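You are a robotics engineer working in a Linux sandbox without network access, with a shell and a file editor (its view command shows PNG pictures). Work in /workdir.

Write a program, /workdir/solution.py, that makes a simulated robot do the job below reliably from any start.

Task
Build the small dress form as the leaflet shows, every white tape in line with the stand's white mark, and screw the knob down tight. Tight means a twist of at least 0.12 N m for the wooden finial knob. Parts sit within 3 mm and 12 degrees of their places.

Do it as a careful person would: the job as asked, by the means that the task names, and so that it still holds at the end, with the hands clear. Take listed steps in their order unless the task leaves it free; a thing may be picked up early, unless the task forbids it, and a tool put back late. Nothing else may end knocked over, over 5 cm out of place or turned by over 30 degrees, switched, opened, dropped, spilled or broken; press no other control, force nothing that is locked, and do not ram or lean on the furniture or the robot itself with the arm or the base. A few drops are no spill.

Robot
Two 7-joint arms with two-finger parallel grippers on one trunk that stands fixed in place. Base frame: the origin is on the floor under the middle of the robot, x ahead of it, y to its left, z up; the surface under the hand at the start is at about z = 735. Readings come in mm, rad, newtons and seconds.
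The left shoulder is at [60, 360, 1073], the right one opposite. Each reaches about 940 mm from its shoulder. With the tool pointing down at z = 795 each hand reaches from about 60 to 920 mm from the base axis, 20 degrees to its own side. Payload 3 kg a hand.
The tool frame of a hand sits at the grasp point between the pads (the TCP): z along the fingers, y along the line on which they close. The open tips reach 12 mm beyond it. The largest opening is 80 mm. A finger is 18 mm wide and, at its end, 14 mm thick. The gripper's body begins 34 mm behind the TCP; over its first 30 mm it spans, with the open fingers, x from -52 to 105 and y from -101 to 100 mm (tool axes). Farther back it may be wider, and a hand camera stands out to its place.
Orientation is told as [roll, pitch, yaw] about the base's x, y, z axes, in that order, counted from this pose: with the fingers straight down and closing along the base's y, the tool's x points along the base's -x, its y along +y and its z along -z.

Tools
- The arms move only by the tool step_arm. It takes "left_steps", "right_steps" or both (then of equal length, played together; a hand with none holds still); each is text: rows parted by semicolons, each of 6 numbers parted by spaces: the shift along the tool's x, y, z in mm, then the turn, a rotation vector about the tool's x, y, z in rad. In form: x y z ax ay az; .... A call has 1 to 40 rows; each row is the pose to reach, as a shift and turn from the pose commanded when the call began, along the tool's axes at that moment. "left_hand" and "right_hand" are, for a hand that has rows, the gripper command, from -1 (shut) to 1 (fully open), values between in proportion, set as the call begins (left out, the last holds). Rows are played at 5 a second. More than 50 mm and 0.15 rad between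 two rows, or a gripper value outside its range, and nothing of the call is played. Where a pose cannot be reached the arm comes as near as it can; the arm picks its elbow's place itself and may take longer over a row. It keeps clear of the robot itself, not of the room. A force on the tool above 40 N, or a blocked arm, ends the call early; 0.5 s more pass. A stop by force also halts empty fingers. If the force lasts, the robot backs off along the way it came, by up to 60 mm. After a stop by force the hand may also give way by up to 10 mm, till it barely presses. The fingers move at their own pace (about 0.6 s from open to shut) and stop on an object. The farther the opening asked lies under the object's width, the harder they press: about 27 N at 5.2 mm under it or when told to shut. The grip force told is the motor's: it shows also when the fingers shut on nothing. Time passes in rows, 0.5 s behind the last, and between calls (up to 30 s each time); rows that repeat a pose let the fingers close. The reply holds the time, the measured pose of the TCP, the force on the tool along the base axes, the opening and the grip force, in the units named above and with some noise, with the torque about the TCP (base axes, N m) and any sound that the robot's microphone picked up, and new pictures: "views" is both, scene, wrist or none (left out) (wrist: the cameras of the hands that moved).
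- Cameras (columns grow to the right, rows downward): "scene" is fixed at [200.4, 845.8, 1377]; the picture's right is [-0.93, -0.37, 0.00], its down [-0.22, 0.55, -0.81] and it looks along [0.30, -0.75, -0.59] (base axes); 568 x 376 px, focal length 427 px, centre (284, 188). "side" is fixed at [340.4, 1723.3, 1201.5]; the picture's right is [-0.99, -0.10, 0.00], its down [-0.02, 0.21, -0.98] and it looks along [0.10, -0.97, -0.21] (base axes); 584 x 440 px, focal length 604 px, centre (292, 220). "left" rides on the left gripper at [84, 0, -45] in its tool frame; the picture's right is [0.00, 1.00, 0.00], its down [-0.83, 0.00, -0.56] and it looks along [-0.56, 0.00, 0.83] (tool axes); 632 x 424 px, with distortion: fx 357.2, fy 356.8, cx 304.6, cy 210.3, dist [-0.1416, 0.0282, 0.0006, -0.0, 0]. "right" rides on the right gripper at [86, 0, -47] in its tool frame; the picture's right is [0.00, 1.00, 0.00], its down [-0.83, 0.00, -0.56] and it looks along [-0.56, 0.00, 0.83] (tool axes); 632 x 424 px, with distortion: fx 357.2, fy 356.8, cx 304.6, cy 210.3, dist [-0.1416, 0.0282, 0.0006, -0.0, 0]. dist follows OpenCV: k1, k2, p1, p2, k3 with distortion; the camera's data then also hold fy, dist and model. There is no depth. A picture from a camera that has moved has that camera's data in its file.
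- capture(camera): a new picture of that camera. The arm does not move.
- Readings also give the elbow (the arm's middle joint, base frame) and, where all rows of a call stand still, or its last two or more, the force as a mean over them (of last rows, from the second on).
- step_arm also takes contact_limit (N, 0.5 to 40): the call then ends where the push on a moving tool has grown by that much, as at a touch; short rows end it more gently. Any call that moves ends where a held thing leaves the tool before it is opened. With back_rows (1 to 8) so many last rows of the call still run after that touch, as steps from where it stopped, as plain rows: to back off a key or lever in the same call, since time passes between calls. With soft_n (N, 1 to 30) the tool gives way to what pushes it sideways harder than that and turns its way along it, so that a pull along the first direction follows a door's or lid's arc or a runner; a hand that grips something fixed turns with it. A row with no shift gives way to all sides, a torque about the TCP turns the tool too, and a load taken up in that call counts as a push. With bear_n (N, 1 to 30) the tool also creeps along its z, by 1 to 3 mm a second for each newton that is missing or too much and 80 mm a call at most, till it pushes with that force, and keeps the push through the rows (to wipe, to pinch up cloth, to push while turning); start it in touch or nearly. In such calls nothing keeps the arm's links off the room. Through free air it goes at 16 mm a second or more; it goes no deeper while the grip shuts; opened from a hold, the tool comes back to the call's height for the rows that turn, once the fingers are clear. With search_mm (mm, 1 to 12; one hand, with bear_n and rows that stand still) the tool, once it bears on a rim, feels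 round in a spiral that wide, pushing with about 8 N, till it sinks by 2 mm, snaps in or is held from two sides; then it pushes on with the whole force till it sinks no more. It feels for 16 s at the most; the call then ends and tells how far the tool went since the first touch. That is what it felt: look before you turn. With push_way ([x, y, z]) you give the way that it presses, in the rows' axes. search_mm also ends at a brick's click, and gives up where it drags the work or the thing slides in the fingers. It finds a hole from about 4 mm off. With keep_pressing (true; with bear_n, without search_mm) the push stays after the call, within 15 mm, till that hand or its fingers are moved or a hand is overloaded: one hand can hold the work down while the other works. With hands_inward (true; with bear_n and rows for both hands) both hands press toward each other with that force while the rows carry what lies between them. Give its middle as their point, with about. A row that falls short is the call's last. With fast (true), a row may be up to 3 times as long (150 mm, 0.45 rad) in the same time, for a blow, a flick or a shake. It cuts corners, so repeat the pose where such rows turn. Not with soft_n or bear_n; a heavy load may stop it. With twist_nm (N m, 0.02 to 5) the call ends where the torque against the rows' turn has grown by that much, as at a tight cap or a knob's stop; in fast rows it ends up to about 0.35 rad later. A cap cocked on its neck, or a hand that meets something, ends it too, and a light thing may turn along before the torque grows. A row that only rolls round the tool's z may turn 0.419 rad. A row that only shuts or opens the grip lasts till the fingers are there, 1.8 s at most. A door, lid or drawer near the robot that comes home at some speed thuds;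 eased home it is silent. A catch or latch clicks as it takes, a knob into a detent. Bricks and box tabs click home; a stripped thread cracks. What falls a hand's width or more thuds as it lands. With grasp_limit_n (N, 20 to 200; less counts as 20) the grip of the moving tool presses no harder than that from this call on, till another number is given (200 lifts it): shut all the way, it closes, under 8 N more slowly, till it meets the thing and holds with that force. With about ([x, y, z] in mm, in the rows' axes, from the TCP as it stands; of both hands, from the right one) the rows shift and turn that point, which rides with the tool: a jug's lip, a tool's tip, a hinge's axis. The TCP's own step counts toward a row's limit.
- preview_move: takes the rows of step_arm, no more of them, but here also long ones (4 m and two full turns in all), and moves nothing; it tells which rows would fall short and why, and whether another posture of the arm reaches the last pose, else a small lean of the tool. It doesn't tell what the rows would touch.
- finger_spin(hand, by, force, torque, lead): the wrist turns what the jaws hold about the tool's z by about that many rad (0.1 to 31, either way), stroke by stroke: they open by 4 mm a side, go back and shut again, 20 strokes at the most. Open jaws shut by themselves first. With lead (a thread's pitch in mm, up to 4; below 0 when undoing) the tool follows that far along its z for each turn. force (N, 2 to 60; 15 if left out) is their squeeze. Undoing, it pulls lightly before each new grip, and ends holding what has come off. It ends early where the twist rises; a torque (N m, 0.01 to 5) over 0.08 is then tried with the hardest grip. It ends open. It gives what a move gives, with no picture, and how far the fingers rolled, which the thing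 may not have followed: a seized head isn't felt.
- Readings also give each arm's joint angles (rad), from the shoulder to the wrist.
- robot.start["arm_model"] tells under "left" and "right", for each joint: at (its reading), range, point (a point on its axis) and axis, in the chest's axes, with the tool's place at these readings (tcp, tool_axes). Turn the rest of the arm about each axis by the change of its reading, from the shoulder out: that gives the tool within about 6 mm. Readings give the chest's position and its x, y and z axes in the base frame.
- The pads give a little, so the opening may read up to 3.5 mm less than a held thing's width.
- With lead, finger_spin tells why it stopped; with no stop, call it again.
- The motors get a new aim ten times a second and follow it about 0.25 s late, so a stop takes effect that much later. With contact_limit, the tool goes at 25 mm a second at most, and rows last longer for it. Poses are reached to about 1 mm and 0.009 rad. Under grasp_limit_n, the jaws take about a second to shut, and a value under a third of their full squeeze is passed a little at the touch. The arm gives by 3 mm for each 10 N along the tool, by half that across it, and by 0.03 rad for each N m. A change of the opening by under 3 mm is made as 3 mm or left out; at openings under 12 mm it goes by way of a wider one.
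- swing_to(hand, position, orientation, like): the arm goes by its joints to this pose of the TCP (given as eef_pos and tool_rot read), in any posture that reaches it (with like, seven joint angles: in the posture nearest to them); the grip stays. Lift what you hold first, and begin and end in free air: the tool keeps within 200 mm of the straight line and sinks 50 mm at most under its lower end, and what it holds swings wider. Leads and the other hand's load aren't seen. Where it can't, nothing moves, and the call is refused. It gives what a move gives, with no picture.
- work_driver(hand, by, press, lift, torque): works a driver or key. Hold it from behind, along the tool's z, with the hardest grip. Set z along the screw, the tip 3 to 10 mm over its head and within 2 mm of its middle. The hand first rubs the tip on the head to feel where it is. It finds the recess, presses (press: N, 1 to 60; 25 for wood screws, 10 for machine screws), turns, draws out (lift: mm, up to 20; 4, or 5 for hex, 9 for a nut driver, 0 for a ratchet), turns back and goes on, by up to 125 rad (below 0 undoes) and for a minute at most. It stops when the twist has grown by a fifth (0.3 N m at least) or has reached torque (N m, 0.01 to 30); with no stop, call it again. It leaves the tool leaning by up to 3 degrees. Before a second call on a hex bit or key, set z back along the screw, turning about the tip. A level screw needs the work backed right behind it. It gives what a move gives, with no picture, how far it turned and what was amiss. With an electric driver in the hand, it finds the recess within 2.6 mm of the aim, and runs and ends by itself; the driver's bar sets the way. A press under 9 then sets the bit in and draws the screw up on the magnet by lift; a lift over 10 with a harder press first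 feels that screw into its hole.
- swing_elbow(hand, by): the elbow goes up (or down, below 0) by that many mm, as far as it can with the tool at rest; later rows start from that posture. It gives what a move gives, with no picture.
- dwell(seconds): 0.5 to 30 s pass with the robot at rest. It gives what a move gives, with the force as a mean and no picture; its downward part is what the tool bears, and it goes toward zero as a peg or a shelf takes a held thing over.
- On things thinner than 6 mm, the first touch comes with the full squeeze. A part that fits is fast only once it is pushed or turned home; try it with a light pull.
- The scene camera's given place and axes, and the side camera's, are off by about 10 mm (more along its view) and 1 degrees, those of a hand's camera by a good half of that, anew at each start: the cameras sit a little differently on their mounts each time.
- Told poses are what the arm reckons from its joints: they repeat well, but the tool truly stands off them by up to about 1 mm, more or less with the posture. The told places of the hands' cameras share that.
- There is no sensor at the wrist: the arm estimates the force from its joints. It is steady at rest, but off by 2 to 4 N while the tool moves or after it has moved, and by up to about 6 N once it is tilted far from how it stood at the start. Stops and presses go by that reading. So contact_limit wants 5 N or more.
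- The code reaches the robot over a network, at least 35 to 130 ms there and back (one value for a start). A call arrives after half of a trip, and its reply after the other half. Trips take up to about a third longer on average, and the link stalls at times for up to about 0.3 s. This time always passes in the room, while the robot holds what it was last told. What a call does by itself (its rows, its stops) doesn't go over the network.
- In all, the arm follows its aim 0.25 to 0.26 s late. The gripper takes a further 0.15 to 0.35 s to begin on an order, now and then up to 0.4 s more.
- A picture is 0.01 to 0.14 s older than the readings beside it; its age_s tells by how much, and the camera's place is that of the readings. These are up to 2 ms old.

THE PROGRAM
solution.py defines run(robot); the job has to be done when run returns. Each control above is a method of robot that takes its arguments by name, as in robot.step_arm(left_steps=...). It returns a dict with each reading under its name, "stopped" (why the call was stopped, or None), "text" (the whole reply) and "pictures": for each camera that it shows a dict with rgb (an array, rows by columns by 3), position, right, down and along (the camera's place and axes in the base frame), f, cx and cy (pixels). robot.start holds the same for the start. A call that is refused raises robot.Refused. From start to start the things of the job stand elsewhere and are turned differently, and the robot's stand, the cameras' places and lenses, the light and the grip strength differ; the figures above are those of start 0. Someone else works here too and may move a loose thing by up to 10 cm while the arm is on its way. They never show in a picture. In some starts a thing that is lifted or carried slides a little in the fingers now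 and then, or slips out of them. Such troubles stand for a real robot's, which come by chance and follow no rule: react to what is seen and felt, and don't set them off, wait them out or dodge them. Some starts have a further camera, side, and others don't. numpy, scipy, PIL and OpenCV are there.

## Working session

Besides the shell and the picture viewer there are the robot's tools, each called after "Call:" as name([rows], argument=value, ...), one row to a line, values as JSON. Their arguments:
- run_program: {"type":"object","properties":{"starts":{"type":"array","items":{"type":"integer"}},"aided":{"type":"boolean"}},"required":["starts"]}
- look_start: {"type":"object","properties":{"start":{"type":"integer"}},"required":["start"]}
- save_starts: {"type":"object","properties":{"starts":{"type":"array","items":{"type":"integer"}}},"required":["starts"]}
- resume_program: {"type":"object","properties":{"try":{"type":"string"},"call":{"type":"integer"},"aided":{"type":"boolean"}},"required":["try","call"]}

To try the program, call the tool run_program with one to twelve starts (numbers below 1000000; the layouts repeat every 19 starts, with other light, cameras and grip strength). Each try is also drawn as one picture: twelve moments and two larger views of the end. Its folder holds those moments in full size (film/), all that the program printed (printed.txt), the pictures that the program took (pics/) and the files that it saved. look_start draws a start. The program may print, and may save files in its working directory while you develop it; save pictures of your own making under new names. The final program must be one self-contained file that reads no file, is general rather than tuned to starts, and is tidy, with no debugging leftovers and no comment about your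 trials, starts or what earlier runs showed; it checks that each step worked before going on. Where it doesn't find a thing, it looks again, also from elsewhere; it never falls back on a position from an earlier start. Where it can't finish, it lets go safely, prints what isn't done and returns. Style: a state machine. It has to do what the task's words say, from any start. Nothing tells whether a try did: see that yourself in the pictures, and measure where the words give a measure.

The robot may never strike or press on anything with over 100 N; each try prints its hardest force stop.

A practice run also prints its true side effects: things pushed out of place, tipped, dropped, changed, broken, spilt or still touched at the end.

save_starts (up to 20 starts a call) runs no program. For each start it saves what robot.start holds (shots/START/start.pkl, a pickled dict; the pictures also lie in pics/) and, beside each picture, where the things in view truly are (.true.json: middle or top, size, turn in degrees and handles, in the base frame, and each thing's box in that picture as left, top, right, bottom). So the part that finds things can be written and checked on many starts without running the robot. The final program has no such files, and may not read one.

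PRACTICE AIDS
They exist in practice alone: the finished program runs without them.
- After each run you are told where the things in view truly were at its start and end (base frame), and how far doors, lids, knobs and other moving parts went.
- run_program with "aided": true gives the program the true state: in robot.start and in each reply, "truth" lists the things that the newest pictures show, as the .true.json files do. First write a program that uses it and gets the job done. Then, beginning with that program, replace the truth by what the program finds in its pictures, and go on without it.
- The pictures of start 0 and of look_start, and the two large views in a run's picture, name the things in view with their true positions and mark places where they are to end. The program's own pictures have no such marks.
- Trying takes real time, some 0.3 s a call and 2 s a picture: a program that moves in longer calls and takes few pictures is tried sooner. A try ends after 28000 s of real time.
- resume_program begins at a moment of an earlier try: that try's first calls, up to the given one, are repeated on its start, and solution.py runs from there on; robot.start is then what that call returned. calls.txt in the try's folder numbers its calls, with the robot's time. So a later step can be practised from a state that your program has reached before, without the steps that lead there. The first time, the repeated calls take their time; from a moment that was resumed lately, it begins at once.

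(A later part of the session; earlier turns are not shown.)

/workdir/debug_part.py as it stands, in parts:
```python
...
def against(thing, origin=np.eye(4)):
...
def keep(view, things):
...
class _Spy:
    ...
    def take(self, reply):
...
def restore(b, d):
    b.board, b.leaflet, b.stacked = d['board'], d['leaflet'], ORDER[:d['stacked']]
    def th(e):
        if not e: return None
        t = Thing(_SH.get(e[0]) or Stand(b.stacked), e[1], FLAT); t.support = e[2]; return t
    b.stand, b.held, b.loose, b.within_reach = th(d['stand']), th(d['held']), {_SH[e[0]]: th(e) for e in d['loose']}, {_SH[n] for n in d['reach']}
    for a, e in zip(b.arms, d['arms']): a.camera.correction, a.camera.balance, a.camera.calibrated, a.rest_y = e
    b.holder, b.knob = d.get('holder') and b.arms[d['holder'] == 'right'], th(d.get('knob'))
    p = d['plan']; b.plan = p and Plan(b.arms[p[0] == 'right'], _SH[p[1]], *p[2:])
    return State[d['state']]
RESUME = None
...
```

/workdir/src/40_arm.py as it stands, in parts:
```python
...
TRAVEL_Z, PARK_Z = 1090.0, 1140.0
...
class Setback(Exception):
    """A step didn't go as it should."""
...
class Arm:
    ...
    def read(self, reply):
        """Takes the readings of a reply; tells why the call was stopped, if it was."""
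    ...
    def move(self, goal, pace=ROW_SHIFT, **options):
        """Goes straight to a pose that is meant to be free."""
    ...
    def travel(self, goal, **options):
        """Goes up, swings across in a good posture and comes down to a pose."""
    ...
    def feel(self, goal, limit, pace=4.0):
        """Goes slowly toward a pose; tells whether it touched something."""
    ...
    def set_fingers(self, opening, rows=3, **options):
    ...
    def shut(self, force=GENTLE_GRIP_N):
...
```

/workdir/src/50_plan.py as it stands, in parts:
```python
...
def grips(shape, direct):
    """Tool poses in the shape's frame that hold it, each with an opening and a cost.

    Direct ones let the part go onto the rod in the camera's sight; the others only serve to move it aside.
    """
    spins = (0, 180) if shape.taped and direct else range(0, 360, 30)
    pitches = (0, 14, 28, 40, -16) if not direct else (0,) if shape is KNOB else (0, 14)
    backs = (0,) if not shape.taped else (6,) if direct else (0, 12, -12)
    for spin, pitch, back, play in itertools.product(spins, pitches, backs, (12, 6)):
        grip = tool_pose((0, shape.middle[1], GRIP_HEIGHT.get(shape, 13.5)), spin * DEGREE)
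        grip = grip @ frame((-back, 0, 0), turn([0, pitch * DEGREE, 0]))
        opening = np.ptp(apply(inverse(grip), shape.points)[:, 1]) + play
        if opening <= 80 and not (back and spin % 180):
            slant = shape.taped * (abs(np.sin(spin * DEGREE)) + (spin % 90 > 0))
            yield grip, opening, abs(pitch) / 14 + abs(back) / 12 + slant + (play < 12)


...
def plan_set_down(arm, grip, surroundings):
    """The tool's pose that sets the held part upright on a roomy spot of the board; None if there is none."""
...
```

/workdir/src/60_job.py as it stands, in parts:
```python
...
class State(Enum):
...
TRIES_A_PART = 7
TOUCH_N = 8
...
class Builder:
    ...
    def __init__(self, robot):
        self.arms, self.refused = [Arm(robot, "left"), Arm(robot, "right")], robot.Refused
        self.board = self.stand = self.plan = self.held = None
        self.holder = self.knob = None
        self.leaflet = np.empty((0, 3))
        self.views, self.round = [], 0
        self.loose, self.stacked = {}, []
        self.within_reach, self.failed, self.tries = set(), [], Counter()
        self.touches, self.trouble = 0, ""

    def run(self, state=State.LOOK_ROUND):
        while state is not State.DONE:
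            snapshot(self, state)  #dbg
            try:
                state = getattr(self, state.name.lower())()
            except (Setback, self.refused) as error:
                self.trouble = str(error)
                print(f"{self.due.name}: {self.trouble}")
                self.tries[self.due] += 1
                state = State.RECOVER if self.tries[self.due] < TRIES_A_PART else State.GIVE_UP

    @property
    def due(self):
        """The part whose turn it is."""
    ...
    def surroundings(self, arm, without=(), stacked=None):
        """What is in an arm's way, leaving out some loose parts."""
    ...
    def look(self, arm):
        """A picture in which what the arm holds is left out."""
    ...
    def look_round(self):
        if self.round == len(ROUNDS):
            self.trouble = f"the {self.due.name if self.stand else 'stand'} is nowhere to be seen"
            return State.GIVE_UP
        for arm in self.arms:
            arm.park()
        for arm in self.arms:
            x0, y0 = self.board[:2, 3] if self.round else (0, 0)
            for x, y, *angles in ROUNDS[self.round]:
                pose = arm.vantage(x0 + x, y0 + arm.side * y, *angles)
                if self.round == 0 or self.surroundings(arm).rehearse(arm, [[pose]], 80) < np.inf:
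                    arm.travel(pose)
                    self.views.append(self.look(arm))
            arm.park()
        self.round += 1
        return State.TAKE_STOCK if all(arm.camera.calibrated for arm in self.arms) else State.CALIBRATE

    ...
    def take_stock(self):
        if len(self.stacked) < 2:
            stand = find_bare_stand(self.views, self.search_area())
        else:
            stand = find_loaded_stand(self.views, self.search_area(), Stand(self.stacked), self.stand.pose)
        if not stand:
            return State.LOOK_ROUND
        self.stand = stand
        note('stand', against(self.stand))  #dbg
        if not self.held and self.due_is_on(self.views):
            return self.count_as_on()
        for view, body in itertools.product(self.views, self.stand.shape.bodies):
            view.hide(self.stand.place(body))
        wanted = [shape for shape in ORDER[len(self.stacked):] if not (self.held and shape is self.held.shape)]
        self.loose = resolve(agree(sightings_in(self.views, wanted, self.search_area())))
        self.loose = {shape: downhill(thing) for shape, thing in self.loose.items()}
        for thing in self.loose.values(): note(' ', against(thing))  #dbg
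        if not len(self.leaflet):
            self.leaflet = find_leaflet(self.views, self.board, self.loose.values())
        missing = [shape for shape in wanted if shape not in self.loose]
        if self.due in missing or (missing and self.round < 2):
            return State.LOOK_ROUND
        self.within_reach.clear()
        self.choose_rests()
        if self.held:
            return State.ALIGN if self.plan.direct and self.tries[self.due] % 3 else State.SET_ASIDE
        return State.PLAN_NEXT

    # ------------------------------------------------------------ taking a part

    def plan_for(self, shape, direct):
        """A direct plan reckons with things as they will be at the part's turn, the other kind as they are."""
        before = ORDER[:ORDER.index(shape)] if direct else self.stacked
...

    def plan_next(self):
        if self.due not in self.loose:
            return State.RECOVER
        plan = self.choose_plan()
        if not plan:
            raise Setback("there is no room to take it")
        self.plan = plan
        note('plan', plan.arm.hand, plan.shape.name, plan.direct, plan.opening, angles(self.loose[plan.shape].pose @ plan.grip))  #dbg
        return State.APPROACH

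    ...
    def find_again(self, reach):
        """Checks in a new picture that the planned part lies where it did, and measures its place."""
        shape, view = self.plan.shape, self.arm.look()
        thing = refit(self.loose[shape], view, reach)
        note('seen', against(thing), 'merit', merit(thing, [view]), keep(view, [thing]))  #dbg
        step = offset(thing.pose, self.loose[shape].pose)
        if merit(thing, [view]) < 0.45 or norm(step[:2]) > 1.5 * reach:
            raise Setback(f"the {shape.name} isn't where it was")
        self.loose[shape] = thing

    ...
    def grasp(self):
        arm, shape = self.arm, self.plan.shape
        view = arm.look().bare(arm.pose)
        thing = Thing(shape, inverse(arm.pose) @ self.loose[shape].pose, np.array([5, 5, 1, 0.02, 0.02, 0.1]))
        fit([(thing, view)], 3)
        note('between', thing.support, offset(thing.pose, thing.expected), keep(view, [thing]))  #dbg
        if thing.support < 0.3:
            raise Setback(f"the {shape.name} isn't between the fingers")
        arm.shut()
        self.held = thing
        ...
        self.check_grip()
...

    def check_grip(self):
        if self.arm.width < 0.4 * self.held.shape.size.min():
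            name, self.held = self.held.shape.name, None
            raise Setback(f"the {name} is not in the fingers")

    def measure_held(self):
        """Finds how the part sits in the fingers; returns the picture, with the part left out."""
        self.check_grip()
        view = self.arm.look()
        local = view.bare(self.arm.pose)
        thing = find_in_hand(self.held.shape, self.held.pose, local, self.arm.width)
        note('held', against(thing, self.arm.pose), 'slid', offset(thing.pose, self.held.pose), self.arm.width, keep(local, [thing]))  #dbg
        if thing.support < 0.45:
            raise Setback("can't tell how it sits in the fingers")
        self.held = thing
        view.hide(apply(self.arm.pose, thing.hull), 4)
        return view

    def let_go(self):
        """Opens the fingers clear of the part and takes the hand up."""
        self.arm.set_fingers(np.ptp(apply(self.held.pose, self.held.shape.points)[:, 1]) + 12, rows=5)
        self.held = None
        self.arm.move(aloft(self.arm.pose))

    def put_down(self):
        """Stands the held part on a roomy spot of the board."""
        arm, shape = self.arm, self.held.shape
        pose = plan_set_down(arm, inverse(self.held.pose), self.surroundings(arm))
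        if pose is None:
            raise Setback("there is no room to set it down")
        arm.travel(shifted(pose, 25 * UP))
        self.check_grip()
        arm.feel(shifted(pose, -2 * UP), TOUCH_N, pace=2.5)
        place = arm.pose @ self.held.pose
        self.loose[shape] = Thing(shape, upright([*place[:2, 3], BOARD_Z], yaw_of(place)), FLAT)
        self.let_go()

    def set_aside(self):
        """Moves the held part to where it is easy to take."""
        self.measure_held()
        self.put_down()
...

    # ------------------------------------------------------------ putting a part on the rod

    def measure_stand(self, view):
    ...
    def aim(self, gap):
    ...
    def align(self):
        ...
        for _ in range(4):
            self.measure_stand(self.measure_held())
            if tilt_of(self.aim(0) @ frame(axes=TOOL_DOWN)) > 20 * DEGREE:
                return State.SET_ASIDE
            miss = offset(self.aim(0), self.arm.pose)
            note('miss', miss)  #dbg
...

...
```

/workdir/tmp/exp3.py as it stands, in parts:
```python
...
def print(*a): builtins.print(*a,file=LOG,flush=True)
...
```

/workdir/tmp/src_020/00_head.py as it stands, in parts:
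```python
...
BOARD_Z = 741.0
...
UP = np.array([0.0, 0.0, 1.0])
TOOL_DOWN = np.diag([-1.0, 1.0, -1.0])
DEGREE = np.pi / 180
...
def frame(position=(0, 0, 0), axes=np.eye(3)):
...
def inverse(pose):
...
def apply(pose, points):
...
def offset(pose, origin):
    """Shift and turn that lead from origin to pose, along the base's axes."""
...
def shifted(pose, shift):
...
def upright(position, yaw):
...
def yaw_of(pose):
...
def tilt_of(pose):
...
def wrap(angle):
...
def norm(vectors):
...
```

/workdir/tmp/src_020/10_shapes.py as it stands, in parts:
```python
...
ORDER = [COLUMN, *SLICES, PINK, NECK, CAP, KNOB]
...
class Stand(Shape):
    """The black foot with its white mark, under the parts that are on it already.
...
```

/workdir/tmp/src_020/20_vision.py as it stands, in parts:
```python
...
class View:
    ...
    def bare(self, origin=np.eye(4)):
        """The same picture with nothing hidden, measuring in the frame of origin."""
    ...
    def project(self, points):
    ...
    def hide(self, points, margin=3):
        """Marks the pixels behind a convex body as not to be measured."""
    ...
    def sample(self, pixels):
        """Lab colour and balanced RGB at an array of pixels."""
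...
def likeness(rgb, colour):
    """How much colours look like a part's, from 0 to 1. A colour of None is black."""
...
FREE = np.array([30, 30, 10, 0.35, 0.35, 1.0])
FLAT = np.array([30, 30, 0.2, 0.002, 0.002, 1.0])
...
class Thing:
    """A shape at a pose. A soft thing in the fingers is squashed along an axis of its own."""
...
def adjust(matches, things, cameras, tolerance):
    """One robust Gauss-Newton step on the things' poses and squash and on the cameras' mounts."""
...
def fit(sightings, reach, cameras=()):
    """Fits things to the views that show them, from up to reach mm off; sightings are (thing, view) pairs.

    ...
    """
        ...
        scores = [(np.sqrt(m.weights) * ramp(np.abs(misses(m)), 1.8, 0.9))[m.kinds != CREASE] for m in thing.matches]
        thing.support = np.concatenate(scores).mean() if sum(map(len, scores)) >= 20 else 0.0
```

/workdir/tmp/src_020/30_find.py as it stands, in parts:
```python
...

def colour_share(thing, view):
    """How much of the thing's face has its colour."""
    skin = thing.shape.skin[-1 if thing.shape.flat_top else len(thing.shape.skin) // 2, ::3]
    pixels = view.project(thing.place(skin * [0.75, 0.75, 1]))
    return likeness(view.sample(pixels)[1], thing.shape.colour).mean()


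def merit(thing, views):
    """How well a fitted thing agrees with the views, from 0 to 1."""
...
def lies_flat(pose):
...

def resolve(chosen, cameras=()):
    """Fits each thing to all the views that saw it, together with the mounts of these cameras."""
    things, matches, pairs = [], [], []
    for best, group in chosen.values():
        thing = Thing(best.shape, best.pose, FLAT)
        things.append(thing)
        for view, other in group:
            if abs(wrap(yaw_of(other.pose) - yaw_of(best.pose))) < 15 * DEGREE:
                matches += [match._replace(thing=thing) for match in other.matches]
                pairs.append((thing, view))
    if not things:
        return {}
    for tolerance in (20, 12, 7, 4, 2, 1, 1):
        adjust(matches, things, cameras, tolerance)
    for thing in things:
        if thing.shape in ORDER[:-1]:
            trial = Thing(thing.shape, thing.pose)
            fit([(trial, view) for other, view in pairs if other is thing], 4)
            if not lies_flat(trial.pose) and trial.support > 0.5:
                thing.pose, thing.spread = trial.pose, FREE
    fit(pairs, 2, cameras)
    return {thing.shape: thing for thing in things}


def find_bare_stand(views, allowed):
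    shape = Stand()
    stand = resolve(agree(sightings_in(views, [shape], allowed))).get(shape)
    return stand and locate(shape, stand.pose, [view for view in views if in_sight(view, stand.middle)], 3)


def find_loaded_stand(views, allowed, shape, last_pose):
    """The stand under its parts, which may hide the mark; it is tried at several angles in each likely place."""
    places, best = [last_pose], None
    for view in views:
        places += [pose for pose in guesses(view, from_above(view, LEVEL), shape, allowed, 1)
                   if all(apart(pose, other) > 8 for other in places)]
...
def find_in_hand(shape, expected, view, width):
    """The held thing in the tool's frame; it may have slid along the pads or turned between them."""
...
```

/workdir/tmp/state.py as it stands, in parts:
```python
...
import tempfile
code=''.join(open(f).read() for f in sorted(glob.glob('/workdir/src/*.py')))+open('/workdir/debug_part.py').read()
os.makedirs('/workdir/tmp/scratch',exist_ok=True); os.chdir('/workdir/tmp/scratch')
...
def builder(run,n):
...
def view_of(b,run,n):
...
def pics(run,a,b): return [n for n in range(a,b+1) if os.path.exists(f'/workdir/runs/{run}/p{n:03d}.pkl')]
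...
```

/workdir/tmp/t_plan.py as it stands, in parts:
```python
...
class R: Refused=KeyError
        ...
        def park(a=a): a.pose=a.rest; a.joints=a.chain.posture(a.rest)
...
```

```bash
cd /workdir; python - <<'E'
def sub(p,pairs):
    s=open(p).read()
    for a,b in pairs:
        assert s.count(a)==1,(p,a,s.count(a))
        s=s.replace(a,b)
    open(p,'w').write(s)
sub('src/20_vision.py',[("if sum(map(len, scores)) >= 20 else 0.0","if sum(map(len, scores)) >= 12 else 0.0")])
s=open('src/30_find.py').read()
old=s[s.index('def colour_share(thing, view):'):s.index('def merit(thing, views):')]
old2=s[s.index('def resolve(chosen, cameras=()):'):s.index('def find_bare_stand(')]
sub('src/30_find.py',[(old,'''def colour_share(thing, view):
    """How much of the thing's top, or of its side if the top glares, has its colour."""
    skin = thing.shape.skin[[-1, len(thing.shape.skin) // 2], ::3] * [0.75, 0.75, 1]
    return likeness(view.sample(view.project(thing.place(skin)))[1], thing.shape.colour).mean(1).max()


'''),(old2,'''def resolve(chosen, cameras=()):
    """Fits each thing to the views of the camera that saw it most, together with the mounts of these cameras."""
    things, matches, pairs = [], [], []
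    for best, group in chosen.values():
        thing = Thing(best.shape, best.pose, FLAT)
        things.append(thing)
        group = [(view, other) for view, other in group
                 if abs(wrap(yaw_of(other.pose) - yaw_of(best.pose))) < 15 * DEGREE or best.shape.tape is None]
        camera = Counter(view.camera for view, _ in group).most_common(1)[0][0]
        for view, other in group:
            if view.camera is camera:
                matches += [match._replace(thing=thing, points=apply(spin_between(other, best), match.points))
                            for match in other.matches]
                pairs.append((thing, view))
    if not things:
        return {}
    for tolerance in (20, 12, 7, 4, 2, 1, 1):
        adjust(matches, things, cameras, tolerance)
    for thing in things:
        if thing.shape in ORDER[:-1]:
            flat, free = Thing(thing.shape, thing.pose, FLAT), Thing(thing.shape, thing.pose)
            for trial in (flat, free):
                fit([(trial, view) for other, view in pairs if other is thing], 4)
            if not lies_flat(free.pose) and free.support > max(0.5, flat.support + 0.05):
                thing.pose, thing.spread = free.pose, FREE
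    fit(pairs, 2, cameras)
    return {thing.shape: thing for thing in things}


def spin_between(thing, other):
    """The turn about its axis that tells two fits of a round thing apart; none for a thing with a front."""
    return upright((0, 0, 0), (thing.shape.tape is None) * (yaw_of(thing.pose) - yaw_of(other.pose)))


''')])
sub('src/50_plan.py',[("slant = shape.taped * (abs(np.sin(spin * DEGREE)) + (spin % 90 > 0))","slant = shape.taped * (abs(np.sin(spin * DEGREE)) + 4 * (spin % 90 > 0))")])
s=open('src/60_job.py').read()
old=s[s.index('    def check_grip(self):'):s.index('    # ------------------------------------------------------------ putting a part on the rod')]
sub('src/60_job.py',[(old,'''    def check_grip(self):
        if self.arm.width < 0.4 * self.held.shape.size.min():
            self.held = None
            raise Setback("it is not in the fingers")

    def measure_held(self):
        """Finds how the part sits in the fingers; returns the picture, with the part left out, or None."""
        self.check_grip()
        view = self.arm.look()
        local = view.bare(self.arm.pose)
        thing = find_in_hand(self.held.shape, self.held.pose, local, self.arm.width)
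        note('held', against(thing, self.arm.pose), 'slid', offset(thing.pose, self.held.pose), self.arm.width, keep(local, [thing]))  #dbg
        if thing.support < 0.45:
            return None
        self.held = thing
        view.hide(apply(self.arm.pose, thing.hull), 4)
        return view

    def let_go(self, rise):
        """Opens the fingers clear of the part and takes the hand up."""
        self.arm.set_fingers(np.ptp(apply(self.held.pose, self.held.shape.points)[:, 1]) + 12, rows=5)
        self.held = None
        self.arm.move(shifted(self.arm.pose, rise * UP))

    def put_down(self):
        """Stands the held part on a roomy spot of the board."""
        arm, shape = self.arm, self.held.shape
        pose = plan_set_down(arm, inverse(self.held.pose), self.surroundings(arm))
        if pose is None:
            raise Setback("there is no room to set it down")
        arm.travel(shifted(pose, 25 * UP))
        self.check_grip()
        arm.feel(shifted(pose, -4 * UP), TOUCH_N, pace=2.5)
        place = arm.pose @ self.held.pose
        self.loose[shape] = Thing(shape, upright([*place[:2, 3], BOARD_Z], yaw_of(place)), FLAT)
        self.let_go(60)

    def set_aside(self):
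        """Moves the held part to where it is easy to take."""
        self.measure_held()
        self.put_down()
        self.find_again(10)
        self.tries[self.subject] += 1
        self.arm.park()
        return State.PLAN_NEXT

'''),
('''                print(f"{self.due.name}: {self.trouble}")
                self.tries[self.due] += 1
                state = State.RECOVER if self.tries[self.due] < TRIES_A_PART else State.GIVE_UP
''','''                print(f"{self.subject.name}: {self.trouble}")
                self.tries[self.subject] += 1
                state = State.RECOVER if self.tries[self.subject] < TRIES_A_PART else State.GIVE_UP
'''),
("        self.holder = self.knob = None\n","        self.subject, self.holder, self.knob = ORDER[0], None, None\n"),
('''        self.stand = stand
        note('stand', against(self.stand))  #dbg
''','''        note('stand', against(stand))  #dbg
        self.stand = Thing(Stand(self.stacked), stand.pose)
'''),
("return State.ALIGN if self.plan.direct and self.tries[self.due] % 3 else State.SET_ASIDE","return State.ALIGN if self.plan.direct and self.tries[self.subject] % 3 else State.SET_ASIDE"),
('''    def plan_next(self):
        if self.due not in self.loose:
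''','''    def plan_next(self):
        self.subject = self.due
        if self.due not in self.loose:
'''),
("        self.plan = plan\n","        self.plan, self.subject = plan, plan.shape\n"),
('''raise Setback(f"the {shape.name} isn't where it was")''','''raise Setback("it isn't where it was")'''),
('''raise Setback(f"the {shape.name} isn't between the fingers")''','''raise Setback("it isn't between the fingers")'''),
('''            self.measure_stand(self.measure_held())
            if tilt_of(self.aim(0) @ frame(axes=TOOL_DOWN)) > 20 * DEGREE:
                return State.SET_ASIDE
''','''            view = self.measure_held()
            if not view or tilt_of(self.aim(0) @ frame(axes=TOOL_DOWN)) > 20 * DEGREE:
                return State.SET_ASIDE
            self.measure_stand(view)
'''),
("            self.let_go()\n            return State.INSPECT","            self.let_go(TRAVEL_Z - arm.pose[2, 3])\n            return State.INSPECT"),
('''        for arm in self.arms:
            if not (self.held and arm is self.arm):
                arm.set_fingers(80)
''','''        if self.held:
            self.arm.shut()
            if self.arm.width < 0.4 * self.held.shape.size.min():
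                self.held = None
        for arm in self.arms:
            if not (self.held and arm is self.arm):
                arm.set_fingers(80)
'''),
])
sub('debug_part.py',[("    return State[d['state']]","    b.subject = b.plan.shape if b.plan else b.due\n    return State[d['state']]")])
E
cat > tmp/t_stock.py <<'E'
from state import *
import time
for run in sys.argv[1:]:
    L=[l for l in open(f'/workdir/runs/{run}/log.txt') if 'TAKE_STOCK' in l]; n=int(L[0].split()[0])
    b=builder(run,n); b.views=[view_of(b,run,k) for k in pics(run,0,n)]; b.round=1; out=[]
    def note(*a):
        if a[0]==' ':
            s=a[1]; e=np.array(s.split('ERR [')[1].split(']')[0].split(),float); tl=float(s.split('tilt ')[1].split()[0]); T=float(s.split(' T')[-1]); sup=float(s.split(' s0')[-1][:3]) if ' s0' in s else 1
            if norm(e)>3 or abs(tl-T)>3 or sup<.7: out.append(s)
    globals()['note']=note
    t=time.time(); st=b.take_stock(); print(run,st,len(b.loose),'%.0fs'%(time.time()-t),*out,sep='\n   ' if out else ' ')
E
cd tmp; python t_stock.py 023_start{1,3,4,5,6,7} > o1 & python t_stock.py 023_start{8,9,10,11,13,14} > o2; wait; cat o1 o2
```

```text
stand stand [329.2 39.3 749.9] yaw 178 tilt 0 s0.73 ERR [0.2 0.3] -0.6 T0
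seat column [-0.0 -0.0 -0.2 0.0 -0.0 -0.0] merit 0.00 k000_column.jpg
  knob [268.9 -294.2 756.5] yaw -28 tilt 0 s0.95 ERR [-0.1 0.8 0.5]  T0
  neck cap [320.5 358.1 746.6] yaw -15 tilt 0 s0.96 ERR [-0.5 1.1 0.6]  T0
  pink slice [574.3 -53.3 752.1] yaw 40 tilt 0 s0.99 ERR [0.3 -0.3 0.1] 0.1 T0
  blue slice [454.3 312.4 751.1] yaw 173 tilt 0 s0.98 ERR [-0.7 0.4 0.1] 0.4 T0
  column [368.9 211.6 761.0] yaw 30 tilt 0 s0.94 ERR [-0.1 0.6 -0.0]  T0
  teal slice [470.7 -183.4 751.0] yaw 156 tilt 0 s0.95 ERR [-0.3 -0.4 0.0] -0.1 T0
  purple slice [453.1 12.3 751.0] yaw 105 tilt 0 s0.93 ERR [-0.9 0.3 -0.0] -0.4 T0
  green slice [591.2 48.7 751.0] yaw 84 tilt 0 s0.98 ERR [0.2 0.7 -0.0] 0.5 T0
  neck [343.3 -326.3 749.0] yaw -0 tilt 0 s0.97 ERR [0.3 -0.3 -0.0]  T0
  red slice [326.5 461.0 751.0] yaw -137 tilt 0 s0.89 ERR [0.5 -0.0 -0.0] -0.7 T0
  orange slice [565.5 414.6 751.0] yaw 78 tilt 0 s0.94 ERR [-0.5 0.6 0.0] -0.2 T0
  yellow slice [395.5 -405.6 749.6] yaw 141 tilt 10 s0.98 ERR [0.5 -0.6 -0.4] 0.0 T11
023_start1 State.PLAN_NEXT 12 17s
stand stand [472.0 72.8 750.2] yaw -166 tilt 0 s0.82 ERR [0.0 -0.2] 0.4 T0
seat column [0.0 0.1 -5.0 -0.1 0.1 0.0] merit 0.01 k000_column.jpg
  red slice [304.2 358.5 751.0] yaw 157 tilt 0 s0.97 ERR [0.2 -1.5 -0.0] -0.3 T0
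  pink slice [553.8 -122.4 752.0] yaw 22 tilt 0 s0.99 ERR [-0.2 -1.4 -0.0] -0.3 T0
  knob [347.7 58.3 756.5] yaw -2 tilt 0 s1.00 ERR [-0.3 -0.7 0.5]  T0
  yellow slice [381.6 -133.1 751.0] yaw 2 tilt 0 s0.99 ERR [0.6 -0.1 0.0] -0.1 T0
  neck cap [291.1 53.0 746.5] yaw -18 tilt 0 s0.97 ERR [-0.9 -1.0 0.5]  T0
  teal slice [390.5 -213.1 751.0] yaw 4 tilt 0 s0.98 ERR [-0.5 -1.1 -0.0] 0.1 T0
  column [403.4 432.7 761.0] yaw -32 tilt 0 s1.00 ERR [0.4 -1.3 0.0]  T0
  blue slice [523.0 432.1 750.9] yaw 57 tilt 0 s0.96 ERR [0.0 -0.9 -0.1] 0.1 T0
  green slice [562.9 280.7 751.0] yaw 26 tilt 0 s0.93 ERR [-0.1 -1.3 0.0] -0.5 T0
  orange slice [302.2 167.6 751.0] yaw -58 tilt 0 s0.98 ERR [0.2 -0.4 -0.0] -1.0 T0
  purple slice [273.5 -266.5 751.1] yaw 6 tilt 0 s0.91 ERR [-0.5 -0.5 0.1] 0.0 T0
  neck [447.2 -433.3 749.0] yaw 20 tilt 0 s0.79 ERR [0.2 -0.3 -0.0]  T0
023_start3 State.PLAN_NEXT 12 16s
stand stand [474.3 -11.8 750.3] yaw 80 tilt 0 s0.86 ERR [0.3 1.2] -0.5 T0
seat column [0.0 -0.0 -2.5 0.1 0.1 0.0] merit 0.01 k000_column.jpg
  pink slice [626.8 -281.9 751.9] yaw 24 tilt 0 s0.99 ERR [-0.2 1.1 -0.1] 1.0 T0
  knob [427.5 -140.5 756.5] yaw -6 tilt 0 s0.99 ERR [0.5 1.5 0.5]  T0
  teal slice [350.6 -151.8 751.0] yaw -7 tilt 0 s0.99 ERR [0.6 1.2 -0.0] -0.8 T0
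  green slice [602.4 143.2 750.9] yaw 97 tilt 0 s0.97 ERR [0.4 1.2 -0.1] 1.0 T0
  blue slice [534.1 395.5 751.0] yaw 75 tilt 0 s0.98 ERR [-0.9 1.5 0.0] 0.4 T0
  neck cap [448.7 115.0 746.7] yaw 26 tilt 0 s0.90 ERR [-0.3 1.0 0.7]  T0
  column [318.3 65.8 761.0] yaw -30 tilt 0 s0.96 ERR [0.3 0.8 0.0]  T0
  purple slice [499.1 -154.8 750.9] yaw -95 tilt 0 s0.93 ERR [1.1 1.2 -0.1] 0.1 T0
  red slice [306.9 209.5 751.0] yaw -75 tilt 0 s0.94 ERR [-0.1 0.5 0.0] 0.5 T0
  yellow slice [427.6 -465.9 747.9] yaw -60 tilt 8 s0.98 ERR [-0.4 1.1 -1.1] 0.4 T8
  orange slice [440.6 198.1 751.0] yaw -15 tilt 0 s0.91 ERR [-0.4 1.1 -0.0] 0.5 T0
  neck [290.8 -79.4 748.1] yaw 177 tilt 22 s0.00 ERR [-0.2 0.6 0.1]  T25
023_start4 State.PLAN_NEXT 12 18s
stand stand [470.5 108.1 750.0] yaw 75 tilt 0 s0.86 ERR [-0.5 0.1] 0.2 T0
seat column [0.0 -0.0 -1.5 0.0 0.0 -0.1] merit 0.01 k000_column.jpg
  teal slice [273.1 -259.2 751.0] yaw 67 tilt 0 s0.98 ERR [0.1 -0.2 -0.0] -1.2 T0
  green slice [546.9 318.6 751.0] yaw 123 tilt 0 s0.96 ERR [-0.1 0.6 -0.0] -0.1 T0
  column [297.6 150.9 761.0] yaw 21 tilt 0 s0.96 ERR [-0.4 -0.1 0.0]  T0
  pink slice [637.6 -371.7 746.5] yaw 111 tilt 2 s0.97 ERR [-1.4 0.3 0.5] 1.0 T0
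  blue slice [547.5 428.4 751.0] yaw 142 tilt 0 s0.99 ERR [-0.5 0.4 0.0] -0.1 T0
  knob [260.7 -66.4 756.5] yaw -12 tilt 0 s0.98 ERR [-0.3 -0.4 0.5]  T0
  yellow slice [446.9 -92.3 751.0] yaw 67 tilt 0 s0.95 ERR [-1.1 0.7 -0.0] -0.2 T0
  purple slice [405.7 -205.3 751.0] yaw 114 tilt 0 s0.96 ERR [0.7 -0.3 -0.0] -0.1 T0
  neck [273.5 87.6 749.0] yaw -2 tilt 0 s0.94 ERR [-0.5 -0.4 0.0]  T0
  neck cap [274.7 387.6 746.6] yaw -20 tilt 0 s0.91 ERR [-1.3 0.6 0.6]  T0
  red slice [267.5 267.8 751.0] yaw -75 tilt 0 s0.91 ERR [-0.5 0.8 0.0] 0.3 T0
  orange slice [390.0 284.3 751.0] yaw 6 tilt 0 s0.90 ERR [-0.0 0.3 -0.0] 0.2 T0
023_start5 State.PLAN_NEXT 12 17s
stand stand [573.9 -58.6 749.8] yaw -90 tilt 0 s0.79 ERR [0.9 -0.6] -0.0 T0
seat column [-0.1 -0.0 4.2 0.1 -0.2 0.0] merit 0.00 k000_column.jpg
  red slice [401.7 290.1 751.0] yaw -39 tilt 0 s0.97 ERR [-0.3 0.1 0.0] -0.1 T0
  green slice [634.2 97.7 751.0] yaw 137 tilt 0 s0.99 ERR [1.2 -1.3 -0.0] 0.2 T0
  neck cap [574.1 -161.0 746.7] yaw -10 tilt 0 s0.91 ERR [0.1 -1.0 0.7]  T0
  purple slice [475.9 -415.0 750.9] yaw 171 tilt 0 s0.94 ERR [-0.1 -2.0 -0.1] -0.2 T0
  knob [377.1 -373.0 756.5] yaw -4 tilt 0 s0.99 ERR [0.1 -1.0 0.5]  T0
  pink slice [622.1 -424.3 752.0] yaw -58 tilt 0 s1.00 ERR [0.1 -1.3 0.0] -0.4 T0
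  teal slice [413.6 -46.3 750.9] yaw 172 tilt 0 s0.97 ERR [0.6 -1.3 -0.1] 0.0 T0
  column [472.0 -125.9 761.0] yaw -1 tilt 0 s0.96 ERR [1.0 -0.9 -0.0]  T0
  blue slice [524.3 363.6 751.0] yaw 14 tilt 0 s0.95 ERR [0.3 -0.4 0.0] -0.9 T0
  orange slice [460.1 107.8 750.9] yaw 36 tilt 0 s0.91 ERR [0.1 -0.2 -0.1] -0.1 T0
  neck [361.8 -160.6 749.0] yaw 3 tilt 0 s0.88 ERR [-0.2 -0.6 -0.0]  T0
  yellow slice [447.7 -507.9 750.0] yaw -134 tilt 6 s0.94 ERR [-0.3 -1.9 -0.0] -3.1 T9
023_start6 State.PLAN_NEXT 12 18s
stand stand [614.2 -26.6 750.0] yaw -178 tilt 0 s0.76 ERR [1.2 1.4] 0.7 T0
seat column [-0.0 0.1 -3.1 -0.1 -0.0 -0.0] merit 0.00 k000_column.jpg
  knob [502.1 -73.7 756.5] yaw -21 tilt 0 s0.99 ERR [1.1 1.3 0.5]  T0
  column [423.7 -110.6 761.0] yaw -24 tilt 0 s0.93 ERR [0.7 1.4 -0.0]  T0
  neck [558.3 -467.3 749.0] yaw 3 tilt 0 s0.94 ERR [1.3 1.7 -0.0]  T0
  neck cap [404.1 139.3 746.6] yaw -31 tilt 0 s0.91 ERR [0.1 1.3 0.6]  T0
  blue slice [593.7 224.2 751.1] yaw -43 tilt 0 s0.98 ERR [-0.3 1.2 0.1] -0.2 T0
  teal slice [464.5 -328.0 750.9] yaw -120 tilt 0 s0.93 ERR [1.5 1.0 -0.1] 0.0 T0
  yellow slice [492.2 -197.0 750.9] yaw 12 tilt 0 s0.97 ERR [1.2 2.0 -0.1] 0.1 T0
  green slice [643.4 80.7 750.9] yaw 75 tilt 0 s0.98 ERR [0.4 0.7 -0.1] -0.9 T0
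  pink slice [708.7 -218.9 752.0] yaw -164 tilt 0 s0.99 ERR [1.7 1.1 0.0] -0.3 T0
  orange slice [460.9 268.7 751.0] yaw 46 tilt 0 s0.94 ERR [-0.1 0.7 0.0] 0.3 T0
  purple slice [621.3 -315.9 750.9] yaw 101 tilt 0 s0.94 ERR [0.3 2.1 -0.1] -0.2 T0
  red slice [425.4 17.5 751.0] yaw 46 tilt 0 s0.96 ERR [1.4 1.5 -0.0] 0.2 T0
023_start7 State.PLAN_NEXT 12 16s
stand stand [465.0 -78.6 749.9] yaw -25 tilt 0 s0.62 ERR [1.0 -1.6] -0.1 T0
seat column [-0.1 -0.1 -3.2 0.0 -0.1 0.0] merit 0.00 k000_column.jpg
  knob [425.7 -183.9 756.5] yaw 6 tilt 0 s0.99 ERR [0.7 -1.9 0.5]  T0
  neck cap [445.7 -241.2 746.6] yaw -3 tilt 0 s0.96 ERR [0.7 -2.2 0.6]  T0
  pink slice [563.4 -421.9 752.0] yaw 72 tilt 0 s0.99 ERR [0.4 -2.9 0.0] -0.3 T0
  purple slice [370.9 -356.3 751.0] yaw -152 tilt 0 s0.92 ERR [-0.1 1.7 -0.0] -0.2 T0
  blue slice [504.5 297.4 751.1] yaw 15 tilt 0 s0.98 ERR [-0.5 1.4 0.1] 0.0 T0
  column [327.9 -162.1 761.0] yaw -14 tilt 0 s1.00 ERR [-0.1 0.9 -0.0]  T0
  green slice [491.7 55.4 751.0] yaw 156 tilt 0 s0.94 ERR [-0.3 1.4 -0.0] -0.3 T0
  red slice [294.4 241.8 751.1] yaw -33 tilt 0 s0.91 ERR [-0.6 1.8 0.1] 0.2 T0
  teal slice [262.8 -208.4 751.0] yaw 96 tilt 0 s0.94 ERR [-0.2 1.6 -0.0] 0.1 T0
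  yellow slice [451.8 -500.8 751.0] yaw -2 tilt 0 s0.93 ERR [-0.2 -1.8 -0.0] 0.7 T0
  orange slice [278.8 75.3 751.0] yaw -46 tilt 0 s0.93 ERR [-0.2 1.3 -0.0] 0.1 T0
  neck [579.2 -557.6 749.0] yaw -2 tilt 0 s0.88 ERR [0.2 -2.6 -0.0]  T0
023_start8 State.PLAN_NEXT 12 18s
stand stand [469.5 40.2 750.2] yaw -90 tilt 0 s0.76 ERR [-0.5 0.2] 0.2 T0
seat column [-0.1 0.0 4.5 -0.0 -0.1 -0.1] merit 0.01 k000_column.jpg
  teal slice [335.1 -324.6 751.0] yaw 148 tilt 0 s0.97 ERR [-1.9 -1.6 0.0] -179.3 T0
  pink slice [594.7 -172.4 752.0] yaw -33 tilt 0 s0.99 ERR [-0.3 0.6 0.0] -0.0 T0
  blue slice [472.3 400.5 751.0] yaw -74 tilt 0 s0.98 ERR [0.3 -0.5 0.0] 0.4 T0
  neck cap [387.4 204.3 746.6] yaw 9 tilt 0 s0.95 ERR [-0.6 0.3 0.6]  T0
  column [303.7 -15.1 761.0] yaw -11 tilt 0 s0.98 ERR [-0.3 -0.1 -0.0]  T0
  green slice [542.5 172.1 751.0] yaw -125 tilt 0 s0.91 ERR [-0.5 0.1 -0.0] 0.5 T0
  purple slice [474.0 -187.4 751.0] yaw 64 tilt 0 s0.94 ERR [-1.0 0.6 -0.0] 0.4 T0
  knob [282.6 108.9 756.5] yaw 16 tilt 0 s0.93 ERR [-0.4 -0.1 0.5]  T0
  neck [298.6 55.9 749.0] yaw -8 tilt 0 s0.90 ERR [-0.4 -0.1 -0.0]  T0
  orange slice [305.9 257.3 751.0] yaw 84 tilt 0 s0.93 ERR [-0.1 -0.7 -0.0] 0.3 T0
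  yellow slice [282.3 -224.0 751.0] yaw -134 tilt 0 s0.94 ERR [-0.7 0.0 -0.0] 0.3 T0
  red slice [303.3 406.4 751.0] yaw -21 tilt 0 s0.97 ERR [0.3 0.4 -0.0] 0.4 T0
023_start9 State.PLAN_NEXT 12 18s
stand stand [576.8 -181.8 750.0] yaw 167 tilt 0 s0.84 ERR [-1.2 -0.8] -0.3 T0
seat column [0.1 -0.0 2.6 0.0 0.1 0.1] merit 0.01 k000_column.jpg
  blue slice [409.9 -202.3 751.0] yaw -77 tilt 0 s0.91 ERR [-1.1 -2.3 -0.0] -0.5 T0
  knob [484.7 -33.8 756.5] yaw 11 tilt 0 s0.97 ERR [-1.3 -1.8 0.5]  T0
  pink slice [737.6 -548.7 752.0] yaw -147 tilt 0 s0.94 ERR [-1.4 -1.7 -0.0] 0.7 T0
  orange slice [620.1 89.2 751.0] yaw 172 tilt 0 s0.71 ERR [-1.9 -2.8 -0.0] 1.4 T0
  teal slice [486.8 -375.7 751.0] yaw -9 tilt 0 s0.95 ERR [-1.2 -1.7 -0.0] -0.1 T0
  neck cap [445.1 -91.6 746.6] yaw -15 tilt 0 s0.93 ERR [-1.9 -1.6 0.6]  T0
  column [413.8 -301.4 761.0] yaw 26 tilt 0 s0.92 ERR [-1.2 -0.4 -0.0]  T0
  purple slice [535.2 -656.2 751.0] yaw 176 tilt 0 s0.96 ERR [-0.8 -3.2 -0.0] 1.2 T0
  red slice [484.9 109.9 750.9] yaw 119 tilt 0 s0.94 ERR [-0.1 -1.1 -0.1] -0.5 T0
  green slice [725.7 -173.1 751.0] yaw -110 tilt 0 s0.84 ERR [-1.3 -1.1 -0.0] 2.6 T0
  yellow slice [422.4 -740.0 751.0] yaw 158 tilt 0 s0.93 ERR [-1.6 -4.0 0.0] 0.9 T0
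  neck [605.3 -752.7 749.0] yaw -13 tilt 0 s0.82 ERR [-0.7 -2.7 0.0]  T0
023_start10 State.PLAN_NEXT 12 17s
stand stand [502.9 -20.6 750.5] yaw 114 tilt 0 s0.72 ERR [-0.1 1.4] 0.1 T0
seat column [-0.0 0.0 2.3 -0.1 -0.1 0.0] merit 0.00 k000_column.jpg
  yellow slice [330.0 -367.0 751.0] yaw 5 tilt 0 s0.98 ERR [-0.0 1.0 -0.0] -0.2 T0
  red slice [406.7 306.1 751.0] yaw 172 tilt 0 s0.96 ERR [-0.3 0.1 -0.0] 0.0 T0
  knob [514.0 -186.3 756.5] yaw 25 tilt 0 s0.99 ERR [-1.0 1.7 0.5]  T0
  pink slice [655.3 -83.6 752.0] yaw 147 tilt 0 s0.98 ERR [-0.7 1.4 0.0] -0.4 T0
  blue slice [553.8 390.3 751.0] yaw 4 tilt 0 s0.98 ERR [-0.2 0.3 -0.0] -0.8 T0
  neck cap [503.9 290.5 746.6] yaw 11 tilt 0 s0.94 ERR [-0.1 0.5 0.6]  T0
  teal slice [369.4 57.4 751.0] yaw 110 tilt 0 s0.96 ERR [-0.6 0.4 0.0] 0.2 T0
  green slice [560.5 206.5 751.0] yaw -60 tilt 0 s0.91 ERR [-0.5 -0.5 -0.0] -0.2 T0
  purple slice [442.7 -284.9 751.0] yaw -89 tilt 0 s0.93 ERR [-0.3 0.1 -0.0] -0.7 T0
  orange slice [429.3 150.9 751.0] yaw -166 tilt 0 s0.95 ERR [-0.7 -0.1 -0.0] -0.4 T0
  column [316.0 177.0 761.0] yaw -25 tilt 0 s0.88 ERR [0.0 2.0 0.0]  T0
  neck [286.3 -133.6 746.6] yaw 173 tilt 14 s0.00 ERR [-0.7 0.4 0.6]  T15
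023_start11 State.PLAN_NEXT 12 18s
stand stand [503.9 -39.7 750.1] yaw -141 tilt 0 s0.79 ERR [-0.1 0.3] 0.3 T0
seat column [-0.0 -0.1 0.9 0.1 -0.0 -0.1] merit 0.01 k000_column.jpg
  knob [398.6 193.1 756.5] yaw -18 tilt 0 s0.99 ERR [-0.4 0.1 0.5]  T0
  pink slice [649.3 -337.0 752.0] yaw 65 tilt 0 s0.97 ERR [-0.7 -1.0 -0.0] -0.1 T0
  column [364.1 126.2 761.0] yaw 10 tilt 0 s0.96 ERR [0.1 0.2 0.0]  T0
  neck cap [569.7 333.0 746.6] yaw -24 tilt 0 s0.99 ERR [-0.3 0.0 0.6]  T0
  red slice [325.6 35.4 751.0] yaw 5 tilt 0 s0.97 ERR [0.6 0.4 -0.0] 0.2 T0
  green slice [607.0 225.7 751.0] yaw -34 tilt 0 s1.00 ERR [-0.0 -0.3 -0.0] -179.5 T0
  blue slice [482.0 356.6 751.0] yaw -150 tilt 0 s0.98 ERR [-1.0 -0.4 -0.0] -1.8 T0
  teal slice [382.4 -249.6 751.0] yaw -173 tilt 0 s0.96 ERR [-0.6 0.4 -0.0] -0.4 T0
  neck [500.3 -227.6 749.0] yaw 3 tilt 0 s0.92 ERR [0.3 0.4 0.0]  T0
  purple slice [324.9 -348.7 751.0] yaw -54 tilt 0 s0.92 ERR [0.9 0.3 -0.0] -0.4 T0
  orange slice [337.4 348.5 751.0] yaw -122 tilt 0 s0.91 ERR [-0.6 -0.5 -0.0] -0.1 T0
  yellow slice [409.7 -482.9 751.0] yaw 138 tilt 0 s0.93 ERR [-0.3 0.1 0.0] -0.0 T0
023_start13 State.PLAN_NEXT 12 17s
stand stand [571.6 -145.0 749.9] yaw 92 tilt 0 s0.79 ERR [-0.4 -0.0] -0.5 T0
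seat column [0.0 0.0 3.6 -0.1 0.1 -0.0] merit 0.00 k000_column.jpg
  blue slice [628.0 392.8 751.0] yaw 33 tilt 0 s0.97 ERR [-1.0 -0.2 -0.0] -0.2 T0
  column [359.9 31.6 761.1] yaw -32 tilt 0 s0.95 ERR [-0.1 -0.4 0.1]  T0
  green slice [667.0 44.0 751.0] yaw -166 tilt 0 s0.97 ERR [-0.0 -0.0 -0.0] 0.2 T0
  knob [390.1 209.1 756.5] yaw 6 tilt 0 s1.00 ERR [-0.9 0.1 0.5]  T0
  neck cap [438.6 212.8 746.6] yaw -29 tilt 0 s0.92 ERR [-1.4 -0.2 0.6]  T0
  neck [544.9 85.0 749.1] yaw -13 tilt 0 s0.97 ERR [-1.1 -0.0 0.1]  T0
  yellow slice [633.9 -395.3 751.0] yaw 127 tilt 0 s0.94 ERR [-0.1 -0.3 0.0] 0.4 T0
  teal slice [418.5 -160.8 751.0] yaw 159 tilt 0 s0.95 ERR [-0.5 -0.8 0.0] 0.3 T0
  red slice [543.6 255.9 751.0] yaw 130 tilt 0 s0.95 ERR [-1.4 -0.1 -0.0] -0.2 T0
  purple slice [424.8 -264.1 751.0] yaw 170 tilt 0 s0.92 ERR [-1.2 -0.1 -0.0] 0.0 T0
  orange slice [498.5 -23.5 751.0] yaw -115 tilt 0 s0.92 ERR [-0.5 -0.5 -0.0] 0.7 T0
  pink slice [711.6 -168.5 752.0] yaw 127 tilt 10 s0.99 ERR [-0.4 -0.5 1.0] 0.4 T9
023_start14 State.PLAN_NEXT 12 17s
```

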